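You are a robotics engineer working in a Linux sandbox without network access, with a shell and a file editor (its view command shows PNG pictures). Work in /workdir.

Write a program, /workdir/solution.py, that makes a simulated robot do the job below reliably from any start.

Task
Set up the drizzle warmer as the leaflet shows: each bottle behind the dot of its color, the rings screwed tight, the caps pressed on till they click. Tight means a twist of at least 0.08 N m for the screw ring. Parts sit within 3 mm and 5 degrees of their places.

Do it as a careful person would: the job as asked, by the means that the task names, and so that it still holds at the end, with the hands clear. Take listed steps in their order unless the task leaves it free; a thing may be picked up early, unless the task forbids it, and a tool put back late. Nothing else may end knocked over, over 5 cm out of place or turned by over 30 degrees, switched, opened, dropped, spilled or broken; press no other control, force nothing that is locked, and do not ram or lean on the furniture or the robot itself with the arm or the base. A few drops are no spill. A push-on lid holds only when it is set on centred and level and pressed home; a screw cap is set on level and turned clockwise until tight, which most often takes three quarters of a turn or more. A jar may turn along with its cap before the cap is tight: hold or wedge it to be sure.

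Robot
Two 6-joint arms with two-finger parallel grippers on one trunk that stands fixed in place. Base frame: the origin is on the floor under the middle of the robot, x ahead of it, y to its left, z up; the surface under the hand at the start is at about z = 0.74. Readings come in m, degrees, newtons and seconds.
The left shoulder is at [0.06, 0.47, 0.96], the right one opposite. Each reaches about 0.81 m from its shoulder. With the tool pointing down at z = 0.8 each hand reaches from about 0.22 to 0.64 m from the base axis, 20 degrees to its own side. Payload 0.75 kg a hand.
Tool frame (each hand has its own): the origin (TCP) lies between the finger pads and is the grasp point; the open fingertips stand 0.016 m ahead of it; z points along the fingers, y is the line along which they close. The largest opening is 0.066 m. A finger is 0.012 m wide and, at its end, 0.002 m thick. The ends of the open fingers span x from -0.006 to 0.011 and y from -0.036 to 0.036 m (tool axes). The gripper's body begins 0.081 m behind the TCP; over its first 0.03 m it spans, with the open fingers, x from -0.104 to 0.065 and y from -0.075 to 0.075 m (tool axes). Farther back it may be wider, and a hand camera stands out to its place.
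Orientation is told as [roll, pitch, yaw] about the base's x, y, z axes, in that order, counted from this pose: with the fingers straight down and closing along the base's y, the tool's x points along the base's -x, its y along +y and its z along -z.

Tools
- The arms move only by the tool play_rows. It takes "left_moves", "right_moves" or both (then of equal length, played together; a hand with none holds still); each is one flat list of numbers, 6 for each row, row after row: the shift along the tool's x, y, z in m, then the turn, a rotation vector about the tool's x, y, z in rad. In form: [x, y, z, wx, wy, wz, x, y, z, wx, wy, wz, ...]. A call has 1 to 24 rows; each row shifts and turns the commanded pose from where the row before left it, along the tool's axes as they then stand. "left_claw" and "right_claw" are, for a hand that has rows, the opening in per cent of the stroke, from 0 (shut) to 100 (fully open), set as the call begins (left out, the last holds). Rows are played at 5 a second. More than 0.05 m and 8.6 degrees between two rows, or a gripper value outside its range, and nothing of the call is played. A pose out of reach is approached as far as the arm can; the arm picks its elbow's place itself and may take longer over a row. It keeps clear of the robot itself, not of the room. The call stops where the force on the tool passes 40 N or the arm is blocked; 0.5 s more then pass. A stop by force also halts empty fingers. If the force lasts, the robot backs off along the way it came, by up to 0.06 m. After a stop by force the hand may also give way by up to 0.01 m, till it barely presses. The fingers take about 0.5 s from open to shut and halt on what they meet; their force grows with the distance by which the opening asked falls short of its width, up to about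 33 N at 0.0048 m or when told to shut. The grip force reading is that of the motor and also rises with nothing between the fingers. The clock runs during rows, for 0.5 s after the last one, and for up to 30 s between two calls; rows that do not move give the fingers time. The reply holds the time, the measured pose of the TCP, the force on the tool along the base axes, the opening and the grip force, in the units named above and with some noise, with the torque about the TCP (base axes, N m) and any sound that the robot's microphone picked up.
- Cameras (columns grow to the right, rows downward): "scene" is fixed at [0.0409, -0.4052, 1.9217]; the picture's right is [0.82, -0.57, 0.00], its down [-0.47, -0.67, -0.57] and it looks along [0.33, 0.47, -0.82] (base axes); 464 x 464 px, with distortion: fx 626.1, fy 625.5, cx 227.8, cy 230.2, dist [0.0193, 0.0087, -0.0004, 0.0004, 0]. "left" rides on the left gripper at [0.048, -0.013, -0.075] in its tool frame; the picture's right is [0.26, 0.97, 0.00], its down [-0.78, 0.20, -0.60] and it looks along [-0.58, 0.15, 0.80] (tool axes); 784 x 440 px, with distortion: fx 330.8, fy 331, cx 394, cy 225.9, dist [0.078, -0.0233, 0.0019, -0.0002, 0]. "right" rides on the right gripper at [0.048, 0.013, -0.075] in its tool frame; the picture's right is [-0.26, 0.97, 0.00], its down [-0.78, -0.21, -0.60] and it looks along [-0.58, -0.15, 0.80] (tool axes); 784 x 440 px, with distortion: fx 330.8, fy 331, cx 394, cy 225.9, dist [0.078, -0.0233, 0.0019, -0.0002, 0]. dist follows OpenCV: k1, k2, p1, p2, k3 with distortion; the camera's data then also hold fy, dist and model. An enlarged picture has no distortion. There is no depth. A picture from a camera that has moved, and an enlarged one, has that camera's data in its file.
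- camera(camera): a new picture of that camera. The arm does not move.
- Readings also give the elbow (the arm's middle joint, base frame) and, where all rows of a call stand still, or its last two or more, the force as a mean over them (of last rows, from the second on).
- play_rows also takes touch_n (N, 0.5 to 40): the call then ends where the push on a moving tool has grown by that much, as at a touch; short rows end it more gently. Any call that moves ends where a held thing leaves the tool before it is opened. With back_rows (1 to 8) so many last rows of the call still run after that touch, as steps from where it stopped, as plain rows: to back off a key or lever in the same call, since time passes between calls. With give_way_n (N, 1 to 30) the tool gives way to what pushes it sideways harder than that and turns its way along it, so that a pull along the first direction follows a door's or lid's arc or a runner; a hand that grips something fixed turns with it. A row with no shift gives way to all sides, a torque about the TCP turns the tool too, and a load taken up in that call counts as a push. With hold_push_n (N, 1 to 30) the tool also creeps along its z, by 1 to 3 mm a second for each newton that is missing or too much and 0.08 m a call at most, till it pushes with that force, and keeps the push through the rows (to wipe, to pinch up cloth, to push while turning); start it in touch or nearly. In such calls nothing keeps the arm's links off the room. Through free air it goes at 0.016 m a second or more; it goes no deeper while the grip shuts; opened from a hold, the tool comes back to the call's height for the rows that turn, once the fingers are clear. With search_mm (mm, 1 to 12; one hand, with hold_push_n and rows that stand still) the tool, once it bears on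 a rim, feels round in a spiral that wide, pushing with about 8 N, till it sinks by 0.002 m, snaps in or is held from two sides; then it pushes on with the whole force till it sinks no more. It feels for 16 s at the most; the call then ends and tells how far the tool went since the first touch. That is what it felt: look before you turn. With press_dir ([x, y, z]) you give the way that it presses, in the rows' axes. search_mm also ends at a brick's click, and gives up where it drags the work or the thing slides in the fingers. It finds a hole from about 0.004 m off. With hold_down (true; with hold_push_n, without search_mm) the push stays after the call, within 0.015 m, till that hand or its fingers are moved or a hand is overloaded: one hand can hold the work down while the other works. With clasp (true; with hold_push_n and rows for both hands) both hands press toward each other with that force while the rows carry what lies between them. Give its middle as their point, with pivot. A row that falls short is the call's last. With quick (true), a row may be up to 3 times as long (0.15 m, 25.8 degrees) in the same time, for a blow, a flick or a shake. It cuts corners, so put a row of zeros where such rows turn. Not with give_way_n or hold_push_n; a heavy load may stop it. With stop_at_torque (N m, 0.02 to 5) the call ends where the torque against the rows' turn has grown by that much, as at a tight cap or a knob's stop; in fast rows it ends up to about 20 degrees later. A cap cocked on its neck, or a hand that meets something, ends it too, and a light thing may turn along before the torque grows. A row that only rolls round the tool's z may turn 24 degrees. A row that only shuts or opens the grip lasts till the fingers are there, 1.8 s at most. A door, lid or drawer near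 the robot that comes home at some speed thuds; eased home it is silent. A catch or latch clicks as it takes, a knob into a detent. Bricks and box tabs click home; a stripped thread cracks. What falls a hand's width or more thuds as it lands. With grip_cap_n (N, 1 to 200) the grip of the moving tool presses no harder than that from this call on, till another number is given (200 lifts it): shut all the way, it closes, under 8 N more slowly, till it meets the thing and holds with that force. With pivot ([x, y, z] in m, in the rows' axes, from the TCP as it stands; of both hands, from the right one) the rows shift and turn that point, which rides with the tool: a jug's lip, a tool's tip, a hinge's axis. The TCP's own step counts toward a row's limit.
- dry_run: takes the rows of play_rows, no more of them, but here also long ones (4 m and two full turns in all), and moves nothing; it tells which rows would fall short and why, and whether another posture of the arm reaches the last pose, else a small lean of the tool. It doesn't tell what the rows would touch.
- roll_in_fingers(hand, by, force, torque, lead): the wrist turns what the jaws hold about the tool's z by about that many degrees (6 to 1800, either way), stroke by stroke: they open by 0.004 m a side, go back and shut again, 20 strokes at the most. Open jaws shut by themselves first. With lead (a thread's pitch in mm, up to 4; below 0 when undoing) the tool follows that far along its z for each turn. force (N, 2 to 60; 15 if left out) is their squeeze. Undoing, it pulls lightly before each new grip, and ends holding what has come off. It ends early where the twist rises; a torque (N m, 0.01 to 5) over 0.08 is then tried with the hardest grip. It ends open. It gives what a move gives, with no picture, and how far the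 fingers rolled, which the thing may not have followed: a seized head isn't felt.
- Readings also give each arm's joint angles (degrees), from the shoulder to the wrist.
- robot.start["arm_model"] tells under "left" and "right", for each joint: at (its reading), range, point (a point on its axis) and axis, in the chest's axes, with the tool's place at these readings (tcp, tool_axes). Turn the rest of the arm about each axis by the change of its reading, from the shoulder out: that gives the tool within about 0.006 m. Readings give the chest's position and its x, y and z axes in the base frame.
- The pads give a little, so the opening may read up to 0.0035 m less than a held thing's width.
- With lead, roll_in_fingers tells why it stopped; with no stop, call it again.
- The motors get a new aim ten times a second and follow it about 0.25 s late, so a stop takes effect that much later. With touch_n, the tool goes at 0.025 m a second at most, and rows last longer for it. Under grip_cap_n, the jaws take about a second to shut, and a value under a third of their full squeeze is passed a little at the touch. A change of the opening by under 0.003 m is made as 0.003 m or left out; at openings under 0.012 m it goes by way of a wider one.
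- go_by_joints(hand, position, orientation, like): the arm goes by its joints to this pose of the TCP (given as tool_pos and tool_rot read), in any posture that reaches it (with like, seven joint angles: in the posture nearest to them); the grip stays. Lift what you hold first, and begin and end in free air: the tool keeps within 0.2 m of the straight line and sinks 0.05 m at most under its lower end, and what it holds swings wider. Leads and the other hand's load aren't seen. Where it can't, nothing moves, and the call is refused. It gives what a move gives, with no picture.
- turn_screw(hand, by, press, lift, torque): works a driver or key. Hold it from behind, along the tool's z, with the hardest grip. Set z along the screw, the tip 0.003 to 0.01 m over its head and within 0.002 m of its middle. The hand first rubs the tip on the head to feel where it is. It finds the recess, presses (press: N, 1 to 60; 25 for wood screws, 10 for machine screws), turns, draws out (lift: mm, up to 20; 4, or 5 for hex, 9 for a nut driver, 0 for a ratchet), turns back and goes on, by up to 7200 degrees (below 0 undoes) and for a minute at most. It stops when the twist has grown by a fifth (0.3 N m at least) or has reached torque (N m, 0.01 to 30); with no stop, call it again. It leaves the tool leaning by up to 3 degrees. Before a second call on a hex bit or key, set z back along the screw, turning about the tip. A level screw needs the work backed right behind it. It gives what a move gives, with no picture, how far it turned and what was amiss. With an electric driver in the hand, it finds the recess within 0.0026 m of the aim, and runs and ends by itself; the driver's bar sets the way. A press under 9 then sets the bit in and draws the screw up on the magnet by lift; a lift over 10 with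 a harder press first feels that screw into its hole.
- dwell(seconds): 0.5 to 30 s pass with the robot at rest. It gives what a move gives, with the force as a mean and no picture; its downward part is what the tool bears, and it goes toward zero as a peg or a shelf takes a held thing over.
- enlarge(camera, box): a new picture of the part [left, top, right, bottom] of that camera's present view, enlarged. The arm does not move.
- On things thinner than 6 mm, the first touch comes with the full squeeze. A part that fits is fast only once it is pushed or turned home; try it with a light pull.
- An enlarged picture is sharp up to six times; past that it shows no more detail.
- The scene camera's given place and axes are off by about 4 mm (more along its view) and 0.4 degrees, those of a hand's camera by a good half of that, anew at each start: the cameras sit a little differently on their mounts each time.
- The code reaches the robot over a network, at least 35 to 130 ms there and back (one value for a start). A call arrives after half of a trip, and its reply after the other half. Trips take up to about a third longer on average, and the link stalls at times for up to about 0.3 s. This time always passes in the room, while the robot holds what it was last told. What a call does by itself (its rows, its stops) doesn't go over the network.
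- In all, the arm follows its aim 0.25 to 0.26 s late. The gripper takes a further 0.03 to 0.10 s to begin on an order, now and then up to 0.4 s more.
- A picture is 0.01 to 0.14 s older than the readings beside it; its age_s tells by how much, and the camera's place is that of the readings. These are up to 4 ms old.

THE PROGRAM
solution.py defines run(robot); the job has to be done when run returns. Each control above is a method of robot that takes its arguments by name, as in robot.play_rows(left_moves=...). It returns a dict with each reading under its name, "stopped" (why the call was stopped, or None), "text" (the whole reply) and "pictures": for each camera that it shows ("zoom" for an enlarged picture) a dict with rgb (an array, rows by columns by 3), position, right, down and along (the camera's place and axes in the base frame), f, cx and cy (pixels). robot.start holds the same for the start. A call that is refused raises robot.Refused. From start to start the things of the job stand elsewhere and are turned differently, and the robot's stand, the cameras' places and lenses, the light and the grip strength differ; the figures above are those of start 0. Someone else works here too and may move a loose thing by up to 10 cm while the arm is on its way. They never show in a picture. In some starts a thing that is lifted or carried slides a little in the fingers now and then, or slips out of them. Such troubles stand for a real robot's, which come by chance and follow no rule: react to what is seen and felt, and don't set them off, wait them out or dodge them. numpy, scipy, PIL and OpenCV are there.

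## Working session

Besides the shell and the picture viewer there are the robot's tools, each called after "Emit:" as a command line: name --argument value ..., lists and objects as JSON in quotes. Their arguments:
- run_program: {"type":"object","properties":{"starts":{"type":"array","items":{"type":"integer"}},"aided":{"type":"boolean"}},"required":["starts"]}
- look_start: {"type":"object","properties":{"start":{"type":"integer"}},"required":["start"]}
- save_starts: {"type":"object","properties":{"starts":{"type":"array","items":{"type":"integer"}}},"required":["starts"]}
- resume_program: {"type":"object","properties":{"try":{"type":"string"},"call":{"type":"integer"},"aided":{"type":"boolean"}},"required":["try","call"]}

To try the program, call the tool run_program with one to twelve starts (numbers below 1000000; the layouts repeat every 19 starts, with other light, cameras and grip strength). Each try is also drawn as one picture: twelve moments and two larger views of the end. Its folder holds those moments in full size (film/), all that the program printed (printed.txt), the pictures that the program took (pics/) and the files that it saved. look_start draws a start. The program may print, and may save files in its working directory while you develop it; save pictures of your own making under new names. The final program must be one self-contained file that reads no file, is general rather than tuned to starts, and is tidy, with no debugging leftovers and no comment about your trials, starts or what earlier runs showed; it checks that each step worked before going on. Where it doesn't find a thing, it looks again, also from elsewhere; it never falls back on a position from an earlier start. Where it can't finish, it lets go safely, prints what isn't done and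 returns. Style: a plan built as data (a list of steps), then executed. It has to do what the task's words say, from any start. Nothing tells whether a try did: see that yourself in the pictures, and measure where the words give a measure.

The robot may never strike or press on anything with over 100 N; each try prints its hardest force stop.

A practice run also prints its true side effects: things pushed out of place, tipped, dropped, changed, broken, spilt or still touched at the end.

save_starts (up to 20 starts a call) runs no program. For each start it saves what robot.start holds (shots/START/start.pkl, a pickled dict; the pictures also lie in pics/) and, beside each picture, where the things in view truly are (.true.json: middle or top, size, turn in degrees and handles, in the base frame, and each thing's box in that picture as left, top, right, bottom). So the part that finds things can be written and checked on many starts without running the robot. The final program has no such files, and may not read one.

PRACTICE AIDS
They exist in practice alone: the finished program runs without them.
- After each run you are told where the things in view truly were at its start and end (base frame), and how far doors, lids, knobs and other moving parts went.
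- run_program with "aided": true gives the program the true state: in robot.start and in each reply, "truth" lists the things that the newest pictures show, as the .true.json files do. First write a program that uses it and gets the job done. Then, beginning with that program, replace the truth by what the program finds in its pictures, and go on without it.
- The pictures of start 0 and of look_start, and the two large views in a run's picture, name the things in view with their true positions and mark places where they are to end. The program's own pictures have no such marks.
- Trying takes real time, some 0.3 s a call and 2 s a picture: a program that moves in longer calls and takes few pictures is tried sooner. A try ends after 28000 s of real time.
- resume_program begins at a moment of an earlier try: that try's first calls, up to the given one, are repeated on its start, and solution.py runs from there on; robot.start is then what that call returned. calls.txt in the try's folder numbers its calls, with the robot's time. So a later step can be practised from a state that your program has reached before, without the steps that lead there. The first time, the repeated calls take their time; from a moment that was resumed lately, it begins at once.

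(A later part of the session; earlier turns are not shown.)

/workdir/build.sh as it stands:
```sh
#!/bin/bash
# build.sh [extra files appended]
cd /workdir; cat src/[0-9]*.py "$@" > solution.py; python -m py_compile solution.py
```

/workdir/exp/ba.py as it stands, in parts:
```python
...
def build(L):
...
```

Emit:
run_program --starts '[10]'

```text
start 10: the program ran to its end; ended at 1443 s after 1264 calls; force stops 0; side effects: none; picture: runs/031_start10/film.png
truly, at the start (base frame, m): drizzle warmer middle [0.506, 0.204, 0.765], turned -97.0 degrees; warmer liner middle [0.385, 0.156, 0.763], turned -91.0 degrees; warmer cover middle [0.272, 0.163, 0.746], turned -96.0 degrees; pink candy bottle middle [0.394, 0.387, 0.795], turned -83.0 degrees; piping nozzle middle [0.543, 0.015, 0.756], turned -164.0 degrees; white candy bottle middle [0.385, 0.326, 0.795], turned -104.0 degrees; piping nozzle middle [0.464, -0.212, 0.756], turned -166.0 degrees; chocolate bottle middle [0.476, 0.496, 0.795], turned -85.0 degrees; piping nozzle middle [0.331, -0.027, 0.756], turned 95.0 degrees; blue candy bottle middle [0.322, 0.479, 0.795], turned 30.0 degrees; piping nozzle middle [0.395, -0.033, 0.756], turned 66.0 degrees; candy thermometer middle [0.295, 0.345, 0.749], turned 170.0 degrees; screw ring middle [0.261, -0.107, 0.747], turned -89.0 degrees; tip cap middle [0.397, -0.222, 0.749], turned -99.0 degrees; screw ring middle [0.337, -0.095, 0.747], turned -96.0 degrees; tip cap middle [0.414, -0.106, 0.749], turned -102.0 degrees
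truly, at the end (base frame, m): drizzle warmer middle [0.506, 0.205, 0.765], turned -97.0 degrees; warmer liner middle [0.52, 0.202, 0.779], turned -97.0 degrees; warmer cover middle [0.52, 0.201, 0.8], turned -97.0 degrees; pink candy bottle middle [0.53, 0.285, 0.815], turned -97.0 degrees; piping nozzle middle [0.51, 0.117, 0.878], turned -96.0 degrees; white candy bottle middle [0.523, 0.23, 0.815], turned -97.0 degrees; piping nozzle middle [0.517, 0.173, 0.878], turned -134.0 degrees; chocolate bottle middle [0.517, 0.174, 0.815], turned -97.0 degrees; piping nozzle middle [0.53, 0.285, 0.878], turned 135.0 degrees; blue candy bottle middle [0.51, 0.118, 0.815], turned -10.0 degrees; piping nozzle middle [0.523, 0.23, 0.878], turned 90.0 degrees; screw ring middle [0.261, -0.107, 0.747], turned -89.0 degrees; tip cap middle [0.397, -0.222, 0.749], turned -99.0 degrees; screw ring middle [0.337, -0.095, 0.747], turned -96.0 degrees; tip cap middle [0.414, -0.106, 0.749], turned -102.0 degrees; screw ring middle [0.555, -0.116, 0.747], turned -108.0 degrees
_joints it found no way there; nothing moved
    lower miss [-0.1 -0.7 -5.3] F [-1.1  2.6  4.5]
ring screwed tight on bottle 4: the fingers did not get down beside the ring
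== 12 ring screwed tight on bottle 1 call 1127 t 1278
    find ring [(0.6, 0)]
  inspect ring [ 260.8 -106.6  747.3] True [ 260.9 -106.9  747.0] lean 0
  take ring left [ 260.9 -106.9  747.0] lean 0 pitch 15  cost 1.4 -> seat call 957
    f62 take ring sup 0.58 sh 1.00 d [-0.1  0.3  0.3] [ 0.0  0.0  0.0]
    settle left [-0.4  1.2 -1.7]
    REFUSED go_by_joints it found no way there; nothing moved
    lower miss [-0.0  0.3 -5.8] F [-1.4  3.3  4.2]
ring screwed tight on bottle 1: the fingers did not get down beside the ring
== 13 ring screwed tight on bottle 2 call 1163 t 1320
    find ring [(0.6, 0)]
  inspect ring [ 260.8 -106.6  747.3] True [ 260.9 -106.9  747.1] lean 0
  take ring left [ 260.9 -106.9  747.1] lean 0 pitch 15  cost 1.4 -> seat call 987
    f63 take ring sup 0.64 sh 1.00 d [-0.6  0.3  0.2] [ 0.0  0.0  0.0]
    REFUSED go_by_joints it found no way there; nothing moved
    lower miss [ 0.1 -0.2 -6.6] F [-0.9  3.4  4.0]
ring screwed tight on bottle 2: the fingers did not get down beside the ring
== 14 ring screwed tight on bottle 3 call 1196 t 1359
    find ring [(0.56, 0)]
  inspect ring [ 260.4 -106.6  747.4] True [ 260.7 -106.8  747.1] lean 0
  take ring left [ 260.7 -106.8  747.1] lean 0 pitch 15  cost 1.4 -> seat call 1014
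    f64 take ring sup 0.63 sh 1.00 d [-0.1  0.5  0.2] [ 0.0  0.0  0.0]
    REFUSED go_by_joints it found no way there; nothing moved
    lower miss [-0.6 -1.9 -6.6] F [ 0.1  2.9  2.8]
ring screwed tight on bottle 3: the fingers did not get down beside the ring
== 15 ring screwed tight on bottle 4 call 1226 t 1396
    find ring [(0.57, 0)]
  inspect ring [ 260.6 -106.3  747.3] True [ 260.9 -106.6  747.0] lean 0
  take ring left [ 260.9 -106.6  747.0] lean 0 pitch 15  cost 1.4 -> seat call 1038
    f65 take ring sup 0.59 sh 1.00 d [-0.3  0.2  0.2] [ 0.0  0.0  0.0]
    REFUSED go_by_joints it found no way there; nothing moved
    lower miss [-0.0 -1.1 -6.6] F [-0.2  2.1  3.9]
ring screwed tight on bottle 4: the fingers did not get down beside the ring
Not done: ring screwed tight on bottle 1; ring screwed tight on bottle 2; ring screwed tight on bottle 3; ring screwed tight on bottle 4; cap pressed onto bottle 1; cap pressed onto bottle 2; cap pressed onto bottle 3; cap pressed onto bottle 4; thermometer into its hole
calls 1264 clock 1443.0 real 1224
```

```bash
cd /workdir
awk '/== 12/{c++} c<2' runs/031_start10/printed.txt | cut -c1-170 | head -175; head -5 runs/031_start10/calls.txt | cut -c1-200
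```

```text
== 0 look over the table call 0 t 0
  stock war84 cov75 lin41 sta94 bot73 bot66 bot62 bot58 rin81 rin77 rin75 rin67 cap77 cap76 cap76 cap76 the76 noz71 noz67 noz65 noz40 wall 0.658
    find nozzle [(0.56, 0)]
  inspect nozzle [ 543.2   11.2  756.5] True [ 543.1   16.5  756.8] lean 0
== 1 liner into the well call 59 t 84
  take liner left [ 383.4  157.1  762.7] lean 0 pitch 0  cost 0.3 -> seat call 33
    f1 take liner sup 0.49 sh 0.64 d [-0.2 -0.1  0.2] [ 0.0  0.0  0.0]
    took 49.3 off [ 0.2  0.0 -0.1]
    f2 check_hold liner sup 0.40 sh 0.58 d [-0.0 -0.5  0.1] [-0.3  0.0 -0.0]
    f3 sight_warmer warmer sup 0.33 sh 0.57 d [-0.1 -0.7  0.1] [ 0.0  0.0 -0.1]
    tip_in [ -1.2  -0.1 -15.7] [ 0.2  0.5 -0.1] F [-15.2   8.7  -0.1]
    lower miss [ 0.2 -0.5 -3.1] F [ 0.6 -0.4 11.9]
== 2 cover onto the liner call 95 t 126
  take cover left [ 270.6  163.5  746.4] lean 0 pitch 0  cost 1.2 -> seat call 67
    f4 take cover sup 0.88 sh 0.64 d [-0.4  0.5 -0.1] [ 0.0  0.0 -0.1]
    took 57.3 off [ 0.3  0.0 -0.2]
    f5 check_hold cover sup 0.79 sh 0.63 d [ 0.1 -0.4 -0.4] [-0.1  0.0  0.1]
    f6 sight_warmer warmer sup 0.98 sh 0.09 d [-0.5  1.3  0.4] [ 0.0  0.0  0.1]
    tip_in [-0.5 -0.6 -6.3] [-0.0 -0.1 -0.1] F [ 16.5 -10.9  -4.5]
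    lower miss [-1.2  1.2 -4.5] F [ 7.0 -5.1  2.0]
    f7 check_hold cover sup 0.85 sh 0.63 d [-0.0 -0.1 -0.0] [ 0.1  0.0  0.0]
== 3 hemmed-in parts to the front call 132 t 161
== 4 bottle behind dot 1 call 132 t 161
  take bottle left [ 391.2  388.9  795.0] lean 0 pitch 0  cost 0.0 -> seat call 101
    f8 take bottle sup 0.56 sh 1.00 d [-1.2  0.1  0.1] [ 0.0  0.0 -3.4]
    took 22.1 off [-0.0  0.0  0.1]
    f9 check_hold bottle sup 0.57 sh 0.90 d [ 3.0 -0.1  0.2] [-0.1 -1.5 -0.0]
    f10 sight_cover cover sup 0.88 sh 0.52 d [ 1.2 -1.4  0.1] [ 0.0  0.0  0.1]
    tip_in [ -0.1   0.6 -12.7] [ 0.1  0.1  0.1] F [-8.4  5.0  0.3]
    lower miss [-2.7  0.8 -2.2] F [ 8.2 -2.7 13.8]
== 5 bottle behind dot 2 call 169 t 198
  take bottle left [ 381.8  327.7  795.1] lean 0 pitch 0  cost 0.0 -> seat call 135
    f11 take bottle sup 0.57 sh 1.00 d [ 1.4 -0.5 -0.0] [ 0.0  0.0 -0.0]
    took 22.1 off [ 0.2  0.0 -0.2]
    f12 check_hold bottle sup 0.54 sh 0.91 d [ 0.2 -0.2  0.7] [-0.6 -1.0 -0.1]
    f13 sight_cover cover sup 0.85 sh 0.41 d [-0.6 -0.0 -0.0] [ 0.0  0.0  0.0]
    tip_in [ -1.8   0.5 -15.6] [ 0.3  0.4  0.0] F [-13.2   7.0  -1.0]
    lower miss [-2.4  1.4 -2.2] F [ 1.7 -0.1  8.3]
== 6 bottle behind dot 3 call 206 t 236
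  take bottle left [ 472.0  499.2  795.1] lean 0 pitch 0  cost 0.0 -> seat call 169
    f14 take bottle sup 0.55 sh 1.00 d [-0.5 -0.5  0.2] [ 0.0  0.0 -4.1]
    took 22.1 off [-0.2  0.0 -0.5]
    f15 check_hold bottle sup 0.57 sh 0.91 d [ 4.9  0.1  0.4] [ 0.0 -2.6 -0.0]
    f16 sight_cover cover sup 0.84 sh 0.33 d [ 0.2 -0.6 -0.1] [ 0.0  0.0  0.0]
    settle left [-0.9 -0.4  0.9]
    tip_in [  0.7   0.6 -13.6] [ 0.1 -0.1 -0.0] F [-0.8  2.1  2.3]
    lower miss [-2.1  0.9 -2.3] F [ 9.0 -5.3 13.5]
== 7 bottle behind dot 4 call 251 t 280
  take bottle left [ 317.6  481.2  795.0] lean 0 pitch 7  cost 0.2 -> seat call 211
    f17 take bottle sup 0.61 sh 0.86 d [-0.1 -0.0  0.1] [ 0.0  0.0  1.5]
    took 22.5 off [ 0.5  0.0 -0.4]
    f18 check_hold bottle sup 0.69 sh 0.94 d [ 2.0 -0.3  0.3] [-0.2 -1.1 -0.3]
    f19 sight_cover cover sup 0.84 sh 0.10 d [-0.1 -0.1 -0.1] [ 0.0  0.0 -0.3]
    tip_in [  0.6   0.7 -12.8] [ 0.1  0.0 -0.0] F [-2.4  1.3  3.7]
    lower miss [-1.7  0.6 -2.1] F [ 8.4 -4.3 13.2]
== 8 nozzle onto bottle 1 call 290 t 321
  take nozzle left [331.0 -27.0 756.5] lean 0 pitch 7  cost 0.4 -> seat call 247
    f20 take nozzle sup 0.70 sh 1.00 d [-0.0  2.1  0.3] [ 0.0  0.0  0.0]
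    took 18.5 off [-0.2  0.0 -0.7]
    f21 check_hold nozzle sup 0.87 sh 0.76 d [-0.1  0.2  0.7] [ 0.3 -0.1  0.0]
    f22 sight_top neck sup 0.81 sh 1.00 d [-1.3 -0.0 -0.0] [ 0.0  0.0  0.0]
    set_on [-0.3 -0.5 -7.0] F [ 0.7 -0.1  4.4]
    f23 height_of nozzle sup 0.82 sh 1.00 d [-0.7  0.0  2.6] [ 0.0 -0.6  0.0]
== 9 nozzle onto bottle 2 call 321 t 349
  take nozzle left [395.0 -32.1 756.5] lean 0 pitch 15  cost 1.2 -> seat call 275
    f24 take nozzle sup 0.62 sh 1.00 d [-0.7  0.5  0.3] [ 0.0  0.0  0.0]
    took 18.7 off [ 0.8  0.0  0.5]
    f25 check_hold nozzle sup 0.84 sh 0.82 d [-0.8  0.4  0.9] [ 0.0 -0.1  0.0]
    f26 sight_top neck sup 0.68 sh 1.00 d [-0.8  0.3 -0.0] [ 0.0  0.0  0.0]
    set_on [-0.5 -0.4 -6.7] F [ 0.6  0.0  4.1]
    f27 height_of nozzle sup 0.84 sh 1.00 d [-0.8  0.3  2.7] [-0.3 -0.8 -0.0]
== 10 nozzle onto bottle 3 call 353 t 380
  take nozzle right [ 466.1 -211.2  756.5] lean 0 pitch 0  cost 4.3 -> [ 286.2    8.8  740.0] call 304
    f28 take nozzle sup 0.56 sh 1.00 d [-1.1 -0.2  0.0] [ 0.0  0.0  0.0]
    took 18.5 off [-0.2  0.0 -0.7]
    f29 check_hold nozzle sup 0.79 sh 0.78 d [-0.3 -0.4  1.2] [ 0.2 -0.2  0.0]
  take nozzle left [ 286.2    8.8  756.5] lean 0 pitch 0  cost 0.1 -> seat call 331
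    f30 take nozzle sup 0.66 sh 1.00 d [ 0.7  1.6  0.2] [ 0.0  0.0  0.0]
    took 18.3 off [-0.6  0.0 -1.2]
    f31 check_hold nozzle sup 0.81 sh 0.77 d [-0.5  0.5  0.7] [ 0.4  0.1  0.0]
    f32 sight_top neck sup 0.87 sh 1.00 d [-1.3  0.3 -0.1] [ 0.0  0.0  0.0]
    set_on [-0.2 -0.0 -5.5] F [ 1.6 -0.2  4.2]
    f33 height_of nozzle sup 0.80 sh 1.00 d [ 0.1  0.1  2.9] [-0.1 -0.4 -0.0]
== 11 nozzle onto bottle 4 call 418 t 446
  take nozzle right [ 543.1   16.5  756.8] lean 0 pitch 30  cost 7.7 -> [ 285.0   86.3  740.0] call 364
    f34 take nozzle sup 0.56 sh 0.92 d [ 0.4  0.4  0.2] [ 0.0  0.0  0.0]
    took 18.7 off [-0.8  0.0 -0.8]
    f35 check_hold nozzle sup 0.86 sh 0.76 d [ 0.0 -0.8  0.5] [ 0.2 -0.5  0.0]
  take nozzle left [ 285.0   86.3  756.5] lean 0 pitch 7  cost 0.2 -> seat call 397
    f36 take nozzle sup 0.70 sh 1.00 d [-0.7  2.5  0.3] [ 0.0  0.0  0.0]
    took 18.7 off [ 0.4  0.0 -0.2]
    f37 check_hold nozzle sup 0.90 sh 0.79 d [-0.6  0.5  0.7] [ 0.1 -0.3 -0.0]
    f38 sight_top neck sup 0.84 sh 1.00 d [-0.3 -0.0 -0.0] [ 0.0  0.0  0.0]
    settle left [-0.0  0.2 -1.6]
    set_on [ 0.0 -0.2 -3.3] F [ 1.1 -0.3  3.7]
    f39 check_hold nozzle sup 0.89 sh 0.80 d [-0.1  0.0  0.3] [-0.1 -0.3  0.0]
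    f40 sight_top neck sup 0.84 sh 1.00 d [-0.1 -0.1 -0.0] [ 0.0  0.0  0.0]
    settle left [ 0.9  0.3  2.7]
    set_on [ 0.3 -0.5 -4.2] F [ 1.2 -0.5  4.0]
    f41 height_of nozzle sup 0.81 sh 1.00 d [-1.0  0.2  3.2] [-0.2 -0.6 -0.0]
== 12 ring screwed tight on bottle 1 call 508 t 536
  take ring left [ 260.9 -107.3  746.9] lean 0 pitch 15  cost 1.4 -> seat call 448
    f42 take ring sup 0.57 sh 1.00 d [ 0.1  1.1  0.2] [ 0.0  0.0  0.0]
    REFUSED go_by_joints it found no way there; nothing moved
    lower miss [-0.3 -1.1 -8.3] F [ 0.7 -1.5  3.4]
ring screwed tight on bottle 1: the fingers did not get down beside the ring
== 13 ring screwed tight on bottle 2 call 523 t 549
    find ring [(0.58, 0)]
  inspect ring [ 261.0 -106.3  747.2] True [ 260.9 -106.9  747.0] lean 0
  take ring left [ 260.9 -106.9  747.0] lean 0 pitch 15  cost 1.4 -> seat call 468
    f43 take ring sup 0.58 sh 1.00 d [-0.4  0.3  0.3] [ 0.0  0.0  0.0]
    REFUSED go_by_joints it found no way there; nothing moved
    lower miss [ 0.5 -0.8 -7.3] F [-1.7  1.8  3.0]
ring screwed tight on bottle 2: the fingers did not get down beside the ring
== 14 ring screwed tight on bottle 3 call 554 t 588
    find ring [(0.56, 0)]
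  inspect ring [ 260.5 -106.6  747.3] True [ 260.9 -106.8  747.0] lean 0
  take ring left [ 260.9 -106.8  747.0] lean 0 pitch 15  cost 1.4 -> seat call 492
    f44 take ring sup 0.60 sh 1.00 d [-0.1  0.3  0.3] [ 0.0  0.0  0.0]
    REFUSED go_by_joints it found no way there; nothing moved
    lower miss [ 0.4 -0.5 -5.4] F [-4.8  9.7  3.8]
ring screwed tight on bottle 3: the fingers did not get down beside the ring
== 15 ring screwed tight on bottle 4 call 590 t 629
    find ring [(0.61, 0)]
  inspect ring [ 260.8 -106.4  747.3] True [ 260.9 -106.8  747.0] lean 0
  take ring left [ 260.9 -106.8  747.0] lean 0 pitch 15  cost 1.4 -> seat call 522
    f45 take ring sup 0.62 sh 1.00 d [-0.3  0.2  0.3] [ 0.0  0.0  0.0]
    REFUSED go_by_joints it found no way there; nothing moved
    lower miss [ 0.4 -0.5 -6.9] F [-1.0  0.3  4.0]
ring screwed tight on bottle 4: the fingers did not get down beside the ring
1 1.8 s go_by_joints
2 3.5 s go_by_joints
3 4.3 s play_rows
4 6.6 s go_by_joints
5 6.7 s camera
```

```bash
cd /workdir && ls && wc -l src/* exp/*.py && cat build.sh && ls runs | tail -5
```

```text
__pycache__
build.sh
exp
pics
runs
shots
solution.py
src
start0
tmp
    25 src/00_head.py
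    84 src/10_geom.py
    75 src/20_kin.py
    95 src/25_view.py
   252 src/26_shape.py
   145 src/27_parts.py
   254 src/30_arm.py
   162 src/40_calib.py
   115 src/45_map.py
   139 src/46_find.py
    82 src/50_terrain.py
    89 src/55_route.py
   304 src/60_world.py
   144 src/65_handling.py
   392 src/70_job.py
    49 src/90_run.py
    79 exp/ba.py
    47 exp/base.py
    75 exp/boxfit.py
    46 exp/cal0.py
    28 exp/calall.py
     7 exp/crop.py
    51 exp/design.py
    37 exp/dev.py
     6 exp/f1.py
    48 exp/f2.py
    45 exp/f3.py
    14 exp/h1.py
    22 exp/h2.py
    16 exp/h3.py
     5 exp/h4.py
    21 exp/h5.py
     9 exp/h6.py
    18 exp/hough.py
   109 exp/kit.py
    22 exp/lay.py
    14 exp/lay2.py
    13 exp/m1.py
    18 exp/m2.py
    31 exp/model.py
    20 exp/mount.py
    20 exp/noise.py
    17 exp/quant.py
     6 exp/sheet.py
    10 exp/t3.py
    18 exp/t_all.py
    40 exp/t_cal.py
    28 exp/t_cal2.py
    15 exp/t_clut.py
    30 exp/t_find.py
    38 exp/t_plan.py
    71 exp/x_dbg.py
    46 exp/x_geo.py
    10 exp/x_lin.py
    19 exp/x_mot.py
    16 exp/x_noz.py
    19 exp/x_q.py
    23 exp/x_ring.py
    21 exp/x_survey.py
    22 exp/x_v.py
  3676 total
#!/bin/bash
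# build.sh [extra files appended]
cd /workdir; cat src/[0-9]*.py "$@" > solution.py; python -m py_compile solution.py
030_start15
030_start16
030_start17
030_start18
031_start10
```

```bash
cd /workdir && cat src/00_head.py src/10_geom.py src/20_kin.py src/25_view.py
```

```text
"""Sets up the drizzle warmer as its leaflet shows.

The arms first calibrate themselves from their own pictures. The plan (see PLAN) is then
worked off step by step; every step looks, acts and checks its result.
Lengths are in metres and angles in radians unless a name or a docstring says otherwise.
"""
import collections
import itertools

import cv2
import numpy as np
from scipy import ndimage, sparse
from scipy.spatial import ConvexHull
from scipy.spatial.transform import Rotation

MM = 0.001
DEG = np.pi / 180
X, Y, Z = np.eye(3)
TABLE = 0.74


class Setback(Exception):
    """An attempt did not work out; the step may be tried again."""


# ---------------------------------------------------------------------------------------------
# Frames
# ---------------------------------------------------------------------------------------------

def turn(vector):
    """Rotation matrix of a rotation vector."""
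    return cv2.Rodrigues(np.asarray(vector, float))[0]


def rotvec(matrix):
    return Rotation.from_matrix(matrix).as_rotvec()


def frame(position=(0, 0, 0), axes=np.eye(3)):
    out = np.eye(4)
    out[:3, :3], out[:3, 3] = axes, position
    return out


def flat(x, y, z, yaw=0.0):
    return frame((x, y, z), turn(Z * yaw))


def inverse(pose):
    return frame(-pose[:3, 3] @ pose[:3, :3], pose[:3, :3].T)


def apply(pose, points):
    return np.asarray(points, float) @ pose[:3, :3].T + pose[:3, 3]


def shifted(pose, step):
    return frame(pose[:3, 3] + step, pose[:3, :3])


def nudged(pose, twist):
    """The pose shifted by twist[:3] and turned about its own origin by twist[3:]."""
    return frame(pose[:3, 3] + twist[:3], turn(twist[3:]) @ pose[:3, :3])


def difference(pose, other):
    """The twist that nudges `other` onto `pose`."""
    return np.r_[pose[:3, 3] - other[:3, 3], rotvec(pose[:3, :3] @ other[:3, :3].T)]


def swung(pose, point, vector):
    """The pose turned by a rotation vector about a point."""
    spin = turn(vector)
    return frame(point + spin @ (pose[:3, 3] - point), spin @ pose[:3, :3])


def norm(vector):
    return float(np.linalg.norm(vector))


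def unit(vectors):
    return vectors / np.maximum(np.linalg.norm(vectors, axis=-1, keepdims=True), 1e-12)


def wrap(angle, period=2 * np.pi):
    return (angle + period / 2) % period - period / 2


def heading(vector):
    return np.arctan2(vector[1], vector[0])


def yaw_of(pose):
    return heading(pose[:3, 0])


def lean_of(pose):
    """Angle between the pose's z axis and the vertical."""
    return np.arccos(np.clip(pose[2, 2], -1, 1))


DOWN = np.diag([-1.0, 1.0, -1.0])


def hand_pose(position, yaw, tilt=0.0):
    """Tool pose that faces `yaw` and points `tilt` forward of straight down."""
    return frame(position, turn(Z * yaw) @ turn(-Y * tilt) @ DOWN)


# ---------------------------------------------------------------------------------------------
# Arm kinematics
# ---------------------------------------------------------------------------------------------

UPPER_ARM = np.array([0.05955, 0.0, 0.3])
FOREARM = 0.3
HAND = 0.1997
FULL_SPAN = 0.6
JOINT_LOW = np.array([-170, -95, 28, -165, 8, -170]) * DEG
JOINT_HIGH = np.array([170, 69, 170, 165, 122, 170]) * DEG
LUMPED_MASSES = (1.0, 0.8, 0.9)


class Linkage:
    """Joints: azimuth, shoulder, elbow, forearm roll, wrist pitch, tool spin."""

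    def __init__(self, shoulder):
        self.shoulder = np.asarray(shoulder, float)

    def chain(self, q):
        """Tool pose, and the axis and a point of every joint."""
        base = turn(Z * q[0])
        elbow = self.shoulder + base @ turn(Y * q[1]) @ UPPER_ARM
        forearm = base @ turn(Y * (q[1] + q[2]))
        wrist = elbow + forearm[:, 2] * FOREARM
        rolled = forearm @ turn(Z * q[3])
        tool = rolled @ turn(Y * q[4]) @ turn(Z * q[5])
        axes = np.array([Z, base[:, 1], base[:, 1], forearm[:, 2], rolled[:, 1], tool[:, 2]])
        points = np.array([self.shoulder, self.shoulder, elbow, wrist, wrist, wrist])
        return frame(wrist + tool[:, 2] * HAND, tool), axes, points

    def pose(self, q):
        return self.chain(q)[0]

    def jacobian(self, q):
        tool, axes, points = self.chain(q)
        return np.vstack([np.cross(axes, tool[:3, 3] - points).T, axes.T])

    def gravity(self, q):
        """Rough torque of the arm's own weight on every joint."""
        tool, axes, points = self.chain(q)
        places = (points[2], points[3], points[3] + tool[:3, 2] * HAND / 2)
        torque = np.zeros(6)
        for mass, place, joints in zip(LUMPED_MASSES, places, (2, 3, 6)):
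            torque[:joints] -= 9.8 * mass * np.cross(axes, place - points)[:joints, 2]
        return torque

    def wrist(self, pose):
        return pose[..., :3, 3] - HAND * pose[..., :3, 2]

    def elbow(self, q):
        return self.shoulder + Rotation.from_euler("ZY", q[..., :2]).apply(UPPER_ARM)

    def joints(self, pose):
        """Elbow-up postures for tool poses; the arm is stretched toward one out of reach."""
        x, y, z = (self.wrist(pose) - self.shoulder).T
        upper, bend = norm(UPPER_ARM), np.arctan2(UPPER_ARM[0], UPPER_ARM[2])
        span = np.clip(np.sqrt(x * x + y * y + z * z), 0.02, upper + FOREARM - 1e-6)
        azimuth = np.arctan2(y, x)
        shoulder = (np.arctan2(np.hypot(x, y), z) - bend
                    - np.arccos((upper ** 2 + span ** 2 - FOREARM ** 2) / (2 * upper * span)))
        elbow = np.arccos((span ** 2 - upper ** 2 - FOREARM ** 2) / (2 * upper * FOREARM)) + bend
        forearm = Rotation.from_euler("ZY", np.stack([azimuth, shoulder + elbow], -1))
        wrist = forearm.inv().as_matrix() @ pose[..., :3, :3]
        return np.stack([azimuth, shoulder, elbow, np.arctan2(wrist[..., 1, 2], wrist[..., 0, 2]),
                         np.arccos(np.clip(wrist[..., 2, 2], -1, 1)),
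                         np.arctan2(wrist[..., 2, 1], -wrist[..., 2, 0])], -1)

    def within_reach(self, pose):
        """The pose, drawn in toward the shoulder if it is too far out."""
        reach = self.wrist(pose) - self.shoulder
        excess = norm(reach[:2]) - np.sqrt(max(FULL_SPAN ** 2 - reach[2] ** 2, 0))
        return shifted(pose, -unit(reach * [1, 1, 0]) * max(excess, 0))


# ---------------------------------------------------------------------------------------------
# Pictures
# ---------------------------------------------------------------------------------------------

class View:
    """A picture with its lens and the calibrated pose of its camera."""

    def __init__(self, picture, arm=None):
        self.rgb = np.ascontiguousarray(picture["rgb"], np.uint8)
        self.size = np.array(self.rgb.shape[1::-1])
        self.focal = np.array([picture["f"], picture.get("fy", picture["f"])])
        self.centre = np.array([picture["cx"], picture["cy"]])
        self.bend = np.array(picture.get("dist", np.zeros(5)), float)
        self.arm, self.cache = arm, {}
        if arm:
            self.joints, self.opening = arm.q.copy(), arm.opening
            self.pose, self.tool = arm.camera_pose(arm.q, arm.errors), arm.here
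        else:
            self.tool = None
            self.pose = frame(picture["position"],
                              np.array([picture[k] for k in ("right", "down", "along")]).T)

    @property
    def eye(self):
        return self.pose[:3, 3]

    def pixels(self, local):
        """Pixels of points given in the camera's frame."""
        spot = local[..., :2] / np.maximum(local[..., 2:], 0.005)
        x, y = spot[..., 0], spot[..., 1]
        k1, k2, p1, p2, _ = self.bend
        square = np.minimum(x * x + y * y, 2.2)
        skew = np.stack([2 * p1 * x * y + p2 * (square + 2 * x * x),
                         p1 * (square + 2 * y * y) + 2 * p2 * x * y], -1)
        return (spot * (1 + k1 * square + k2 * square ** 2)[..., None] + skew) * self.focal + self.centre

    def project(self, points):
        return self.pixels((np.asarray(points) - self.eye) @ self.pose[:3, :3])

    def normalised(self, pixels):
        lens = np.array([[self.focal[0], 0, self.centre[0]], [0, self.focal[1], self.centre[1]], [0, 0, 1]])
        spots = np.asarray(pixels, float).reshape(-1, 1, 2)
        return cv2.undistortPointsIter(spots, lens, self.bend, None, None, (3, 20, 1e-8))[:, 0]

    def rays(self, pixels):
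        spots = self.normalised(pixels)
        return unit(np.c_[spots, np.ones(len(spots))]) @ self.pose[:3, :3].T

    def at_height(self, pixels, height):
        rays = self.rays(pixels)
        return self.eye + rays * ((height - self.eye[2]) / np.minimum(rays[:, 2:], -0.02))

    def scale(self, point):
        """Pixels per metre at a point."""
        return self.focal[0] / max((point - self.eye) @ self.pose[:3, 2], 0.02)

    def shows(self, points, border=0):
        spots = self.project(points)
        ahead = (np.asarray(points) - self.eye) @ self.pose[:3, 2] > 0.02
        return ahead & np.all((spots > border) & (spots < self.size - 1 - border), axis=-1)

    def behind_fingers(self, points, margin=0.8 * MM):
        """Whether a finger of the camera's own hand stands between points and the lens."""
        hidden = np.zeros(len(points), bool)
        if self.tool is None:
            return hidden
        for side, planes in itertools.product((1, -1), FINGER_PLANES):
            ends = apply(inverse(self.tool), np.vstack([self.eye, points])) * [1, side, 1] - Y * self.opening / 2
            heights = ends @ planes[:, :3].T + planes[:, 3] - margin
            rise = heights[1:] - heights[0]
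            crossing = -heights[0] / np.where(abs(rise) < 1e-9, 1e-9, rise)
            enters = np.where(rise < 0, crossing, 0).max(1)
            leaves = np.where(rise >= 0, crossing, 1).min(1)
            hidden |= np.maximum(enters, 0) < np.minimum(leaves, 1)
        return hidden

    @property
    def fingers(self):
        """Mask of the pixels that the camera's own fingers cover, or nearly."""
        if "fingers" not in self.cache:
            grid = np.stack(np.meshgrid(*(np.arange(2, n, 4) for n in self.size)), -1)
            hidden = self.behind_fingers(self.eye + self.rays(grid), 2.5 * MM).reshape(grid.shape[:2])
            self.cache["fingers"] = cv2.resize(hidden.astype(np.uint8), tuple(self.size), interpolation=0) > 0
        return self.cache["fingers"]

    @property
    def faint(self):
        """Contrast per pixel at which an edge begins to stand out of this picture's grain."""
        if "faint" not in self.cache:
            smooth = np.log(cv2.GaussianBlur(self.rgb.astype(np.float32), (0, 0), 1.0) + 20)
            grain = np.linalg.norm(np.diff(smooth[::3], axis=1), axis=2)
            self.cache["faint"] = 0.008 + 1.5 * float(np.percentile(grain, 35))
        return self.cache["faint"]
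```

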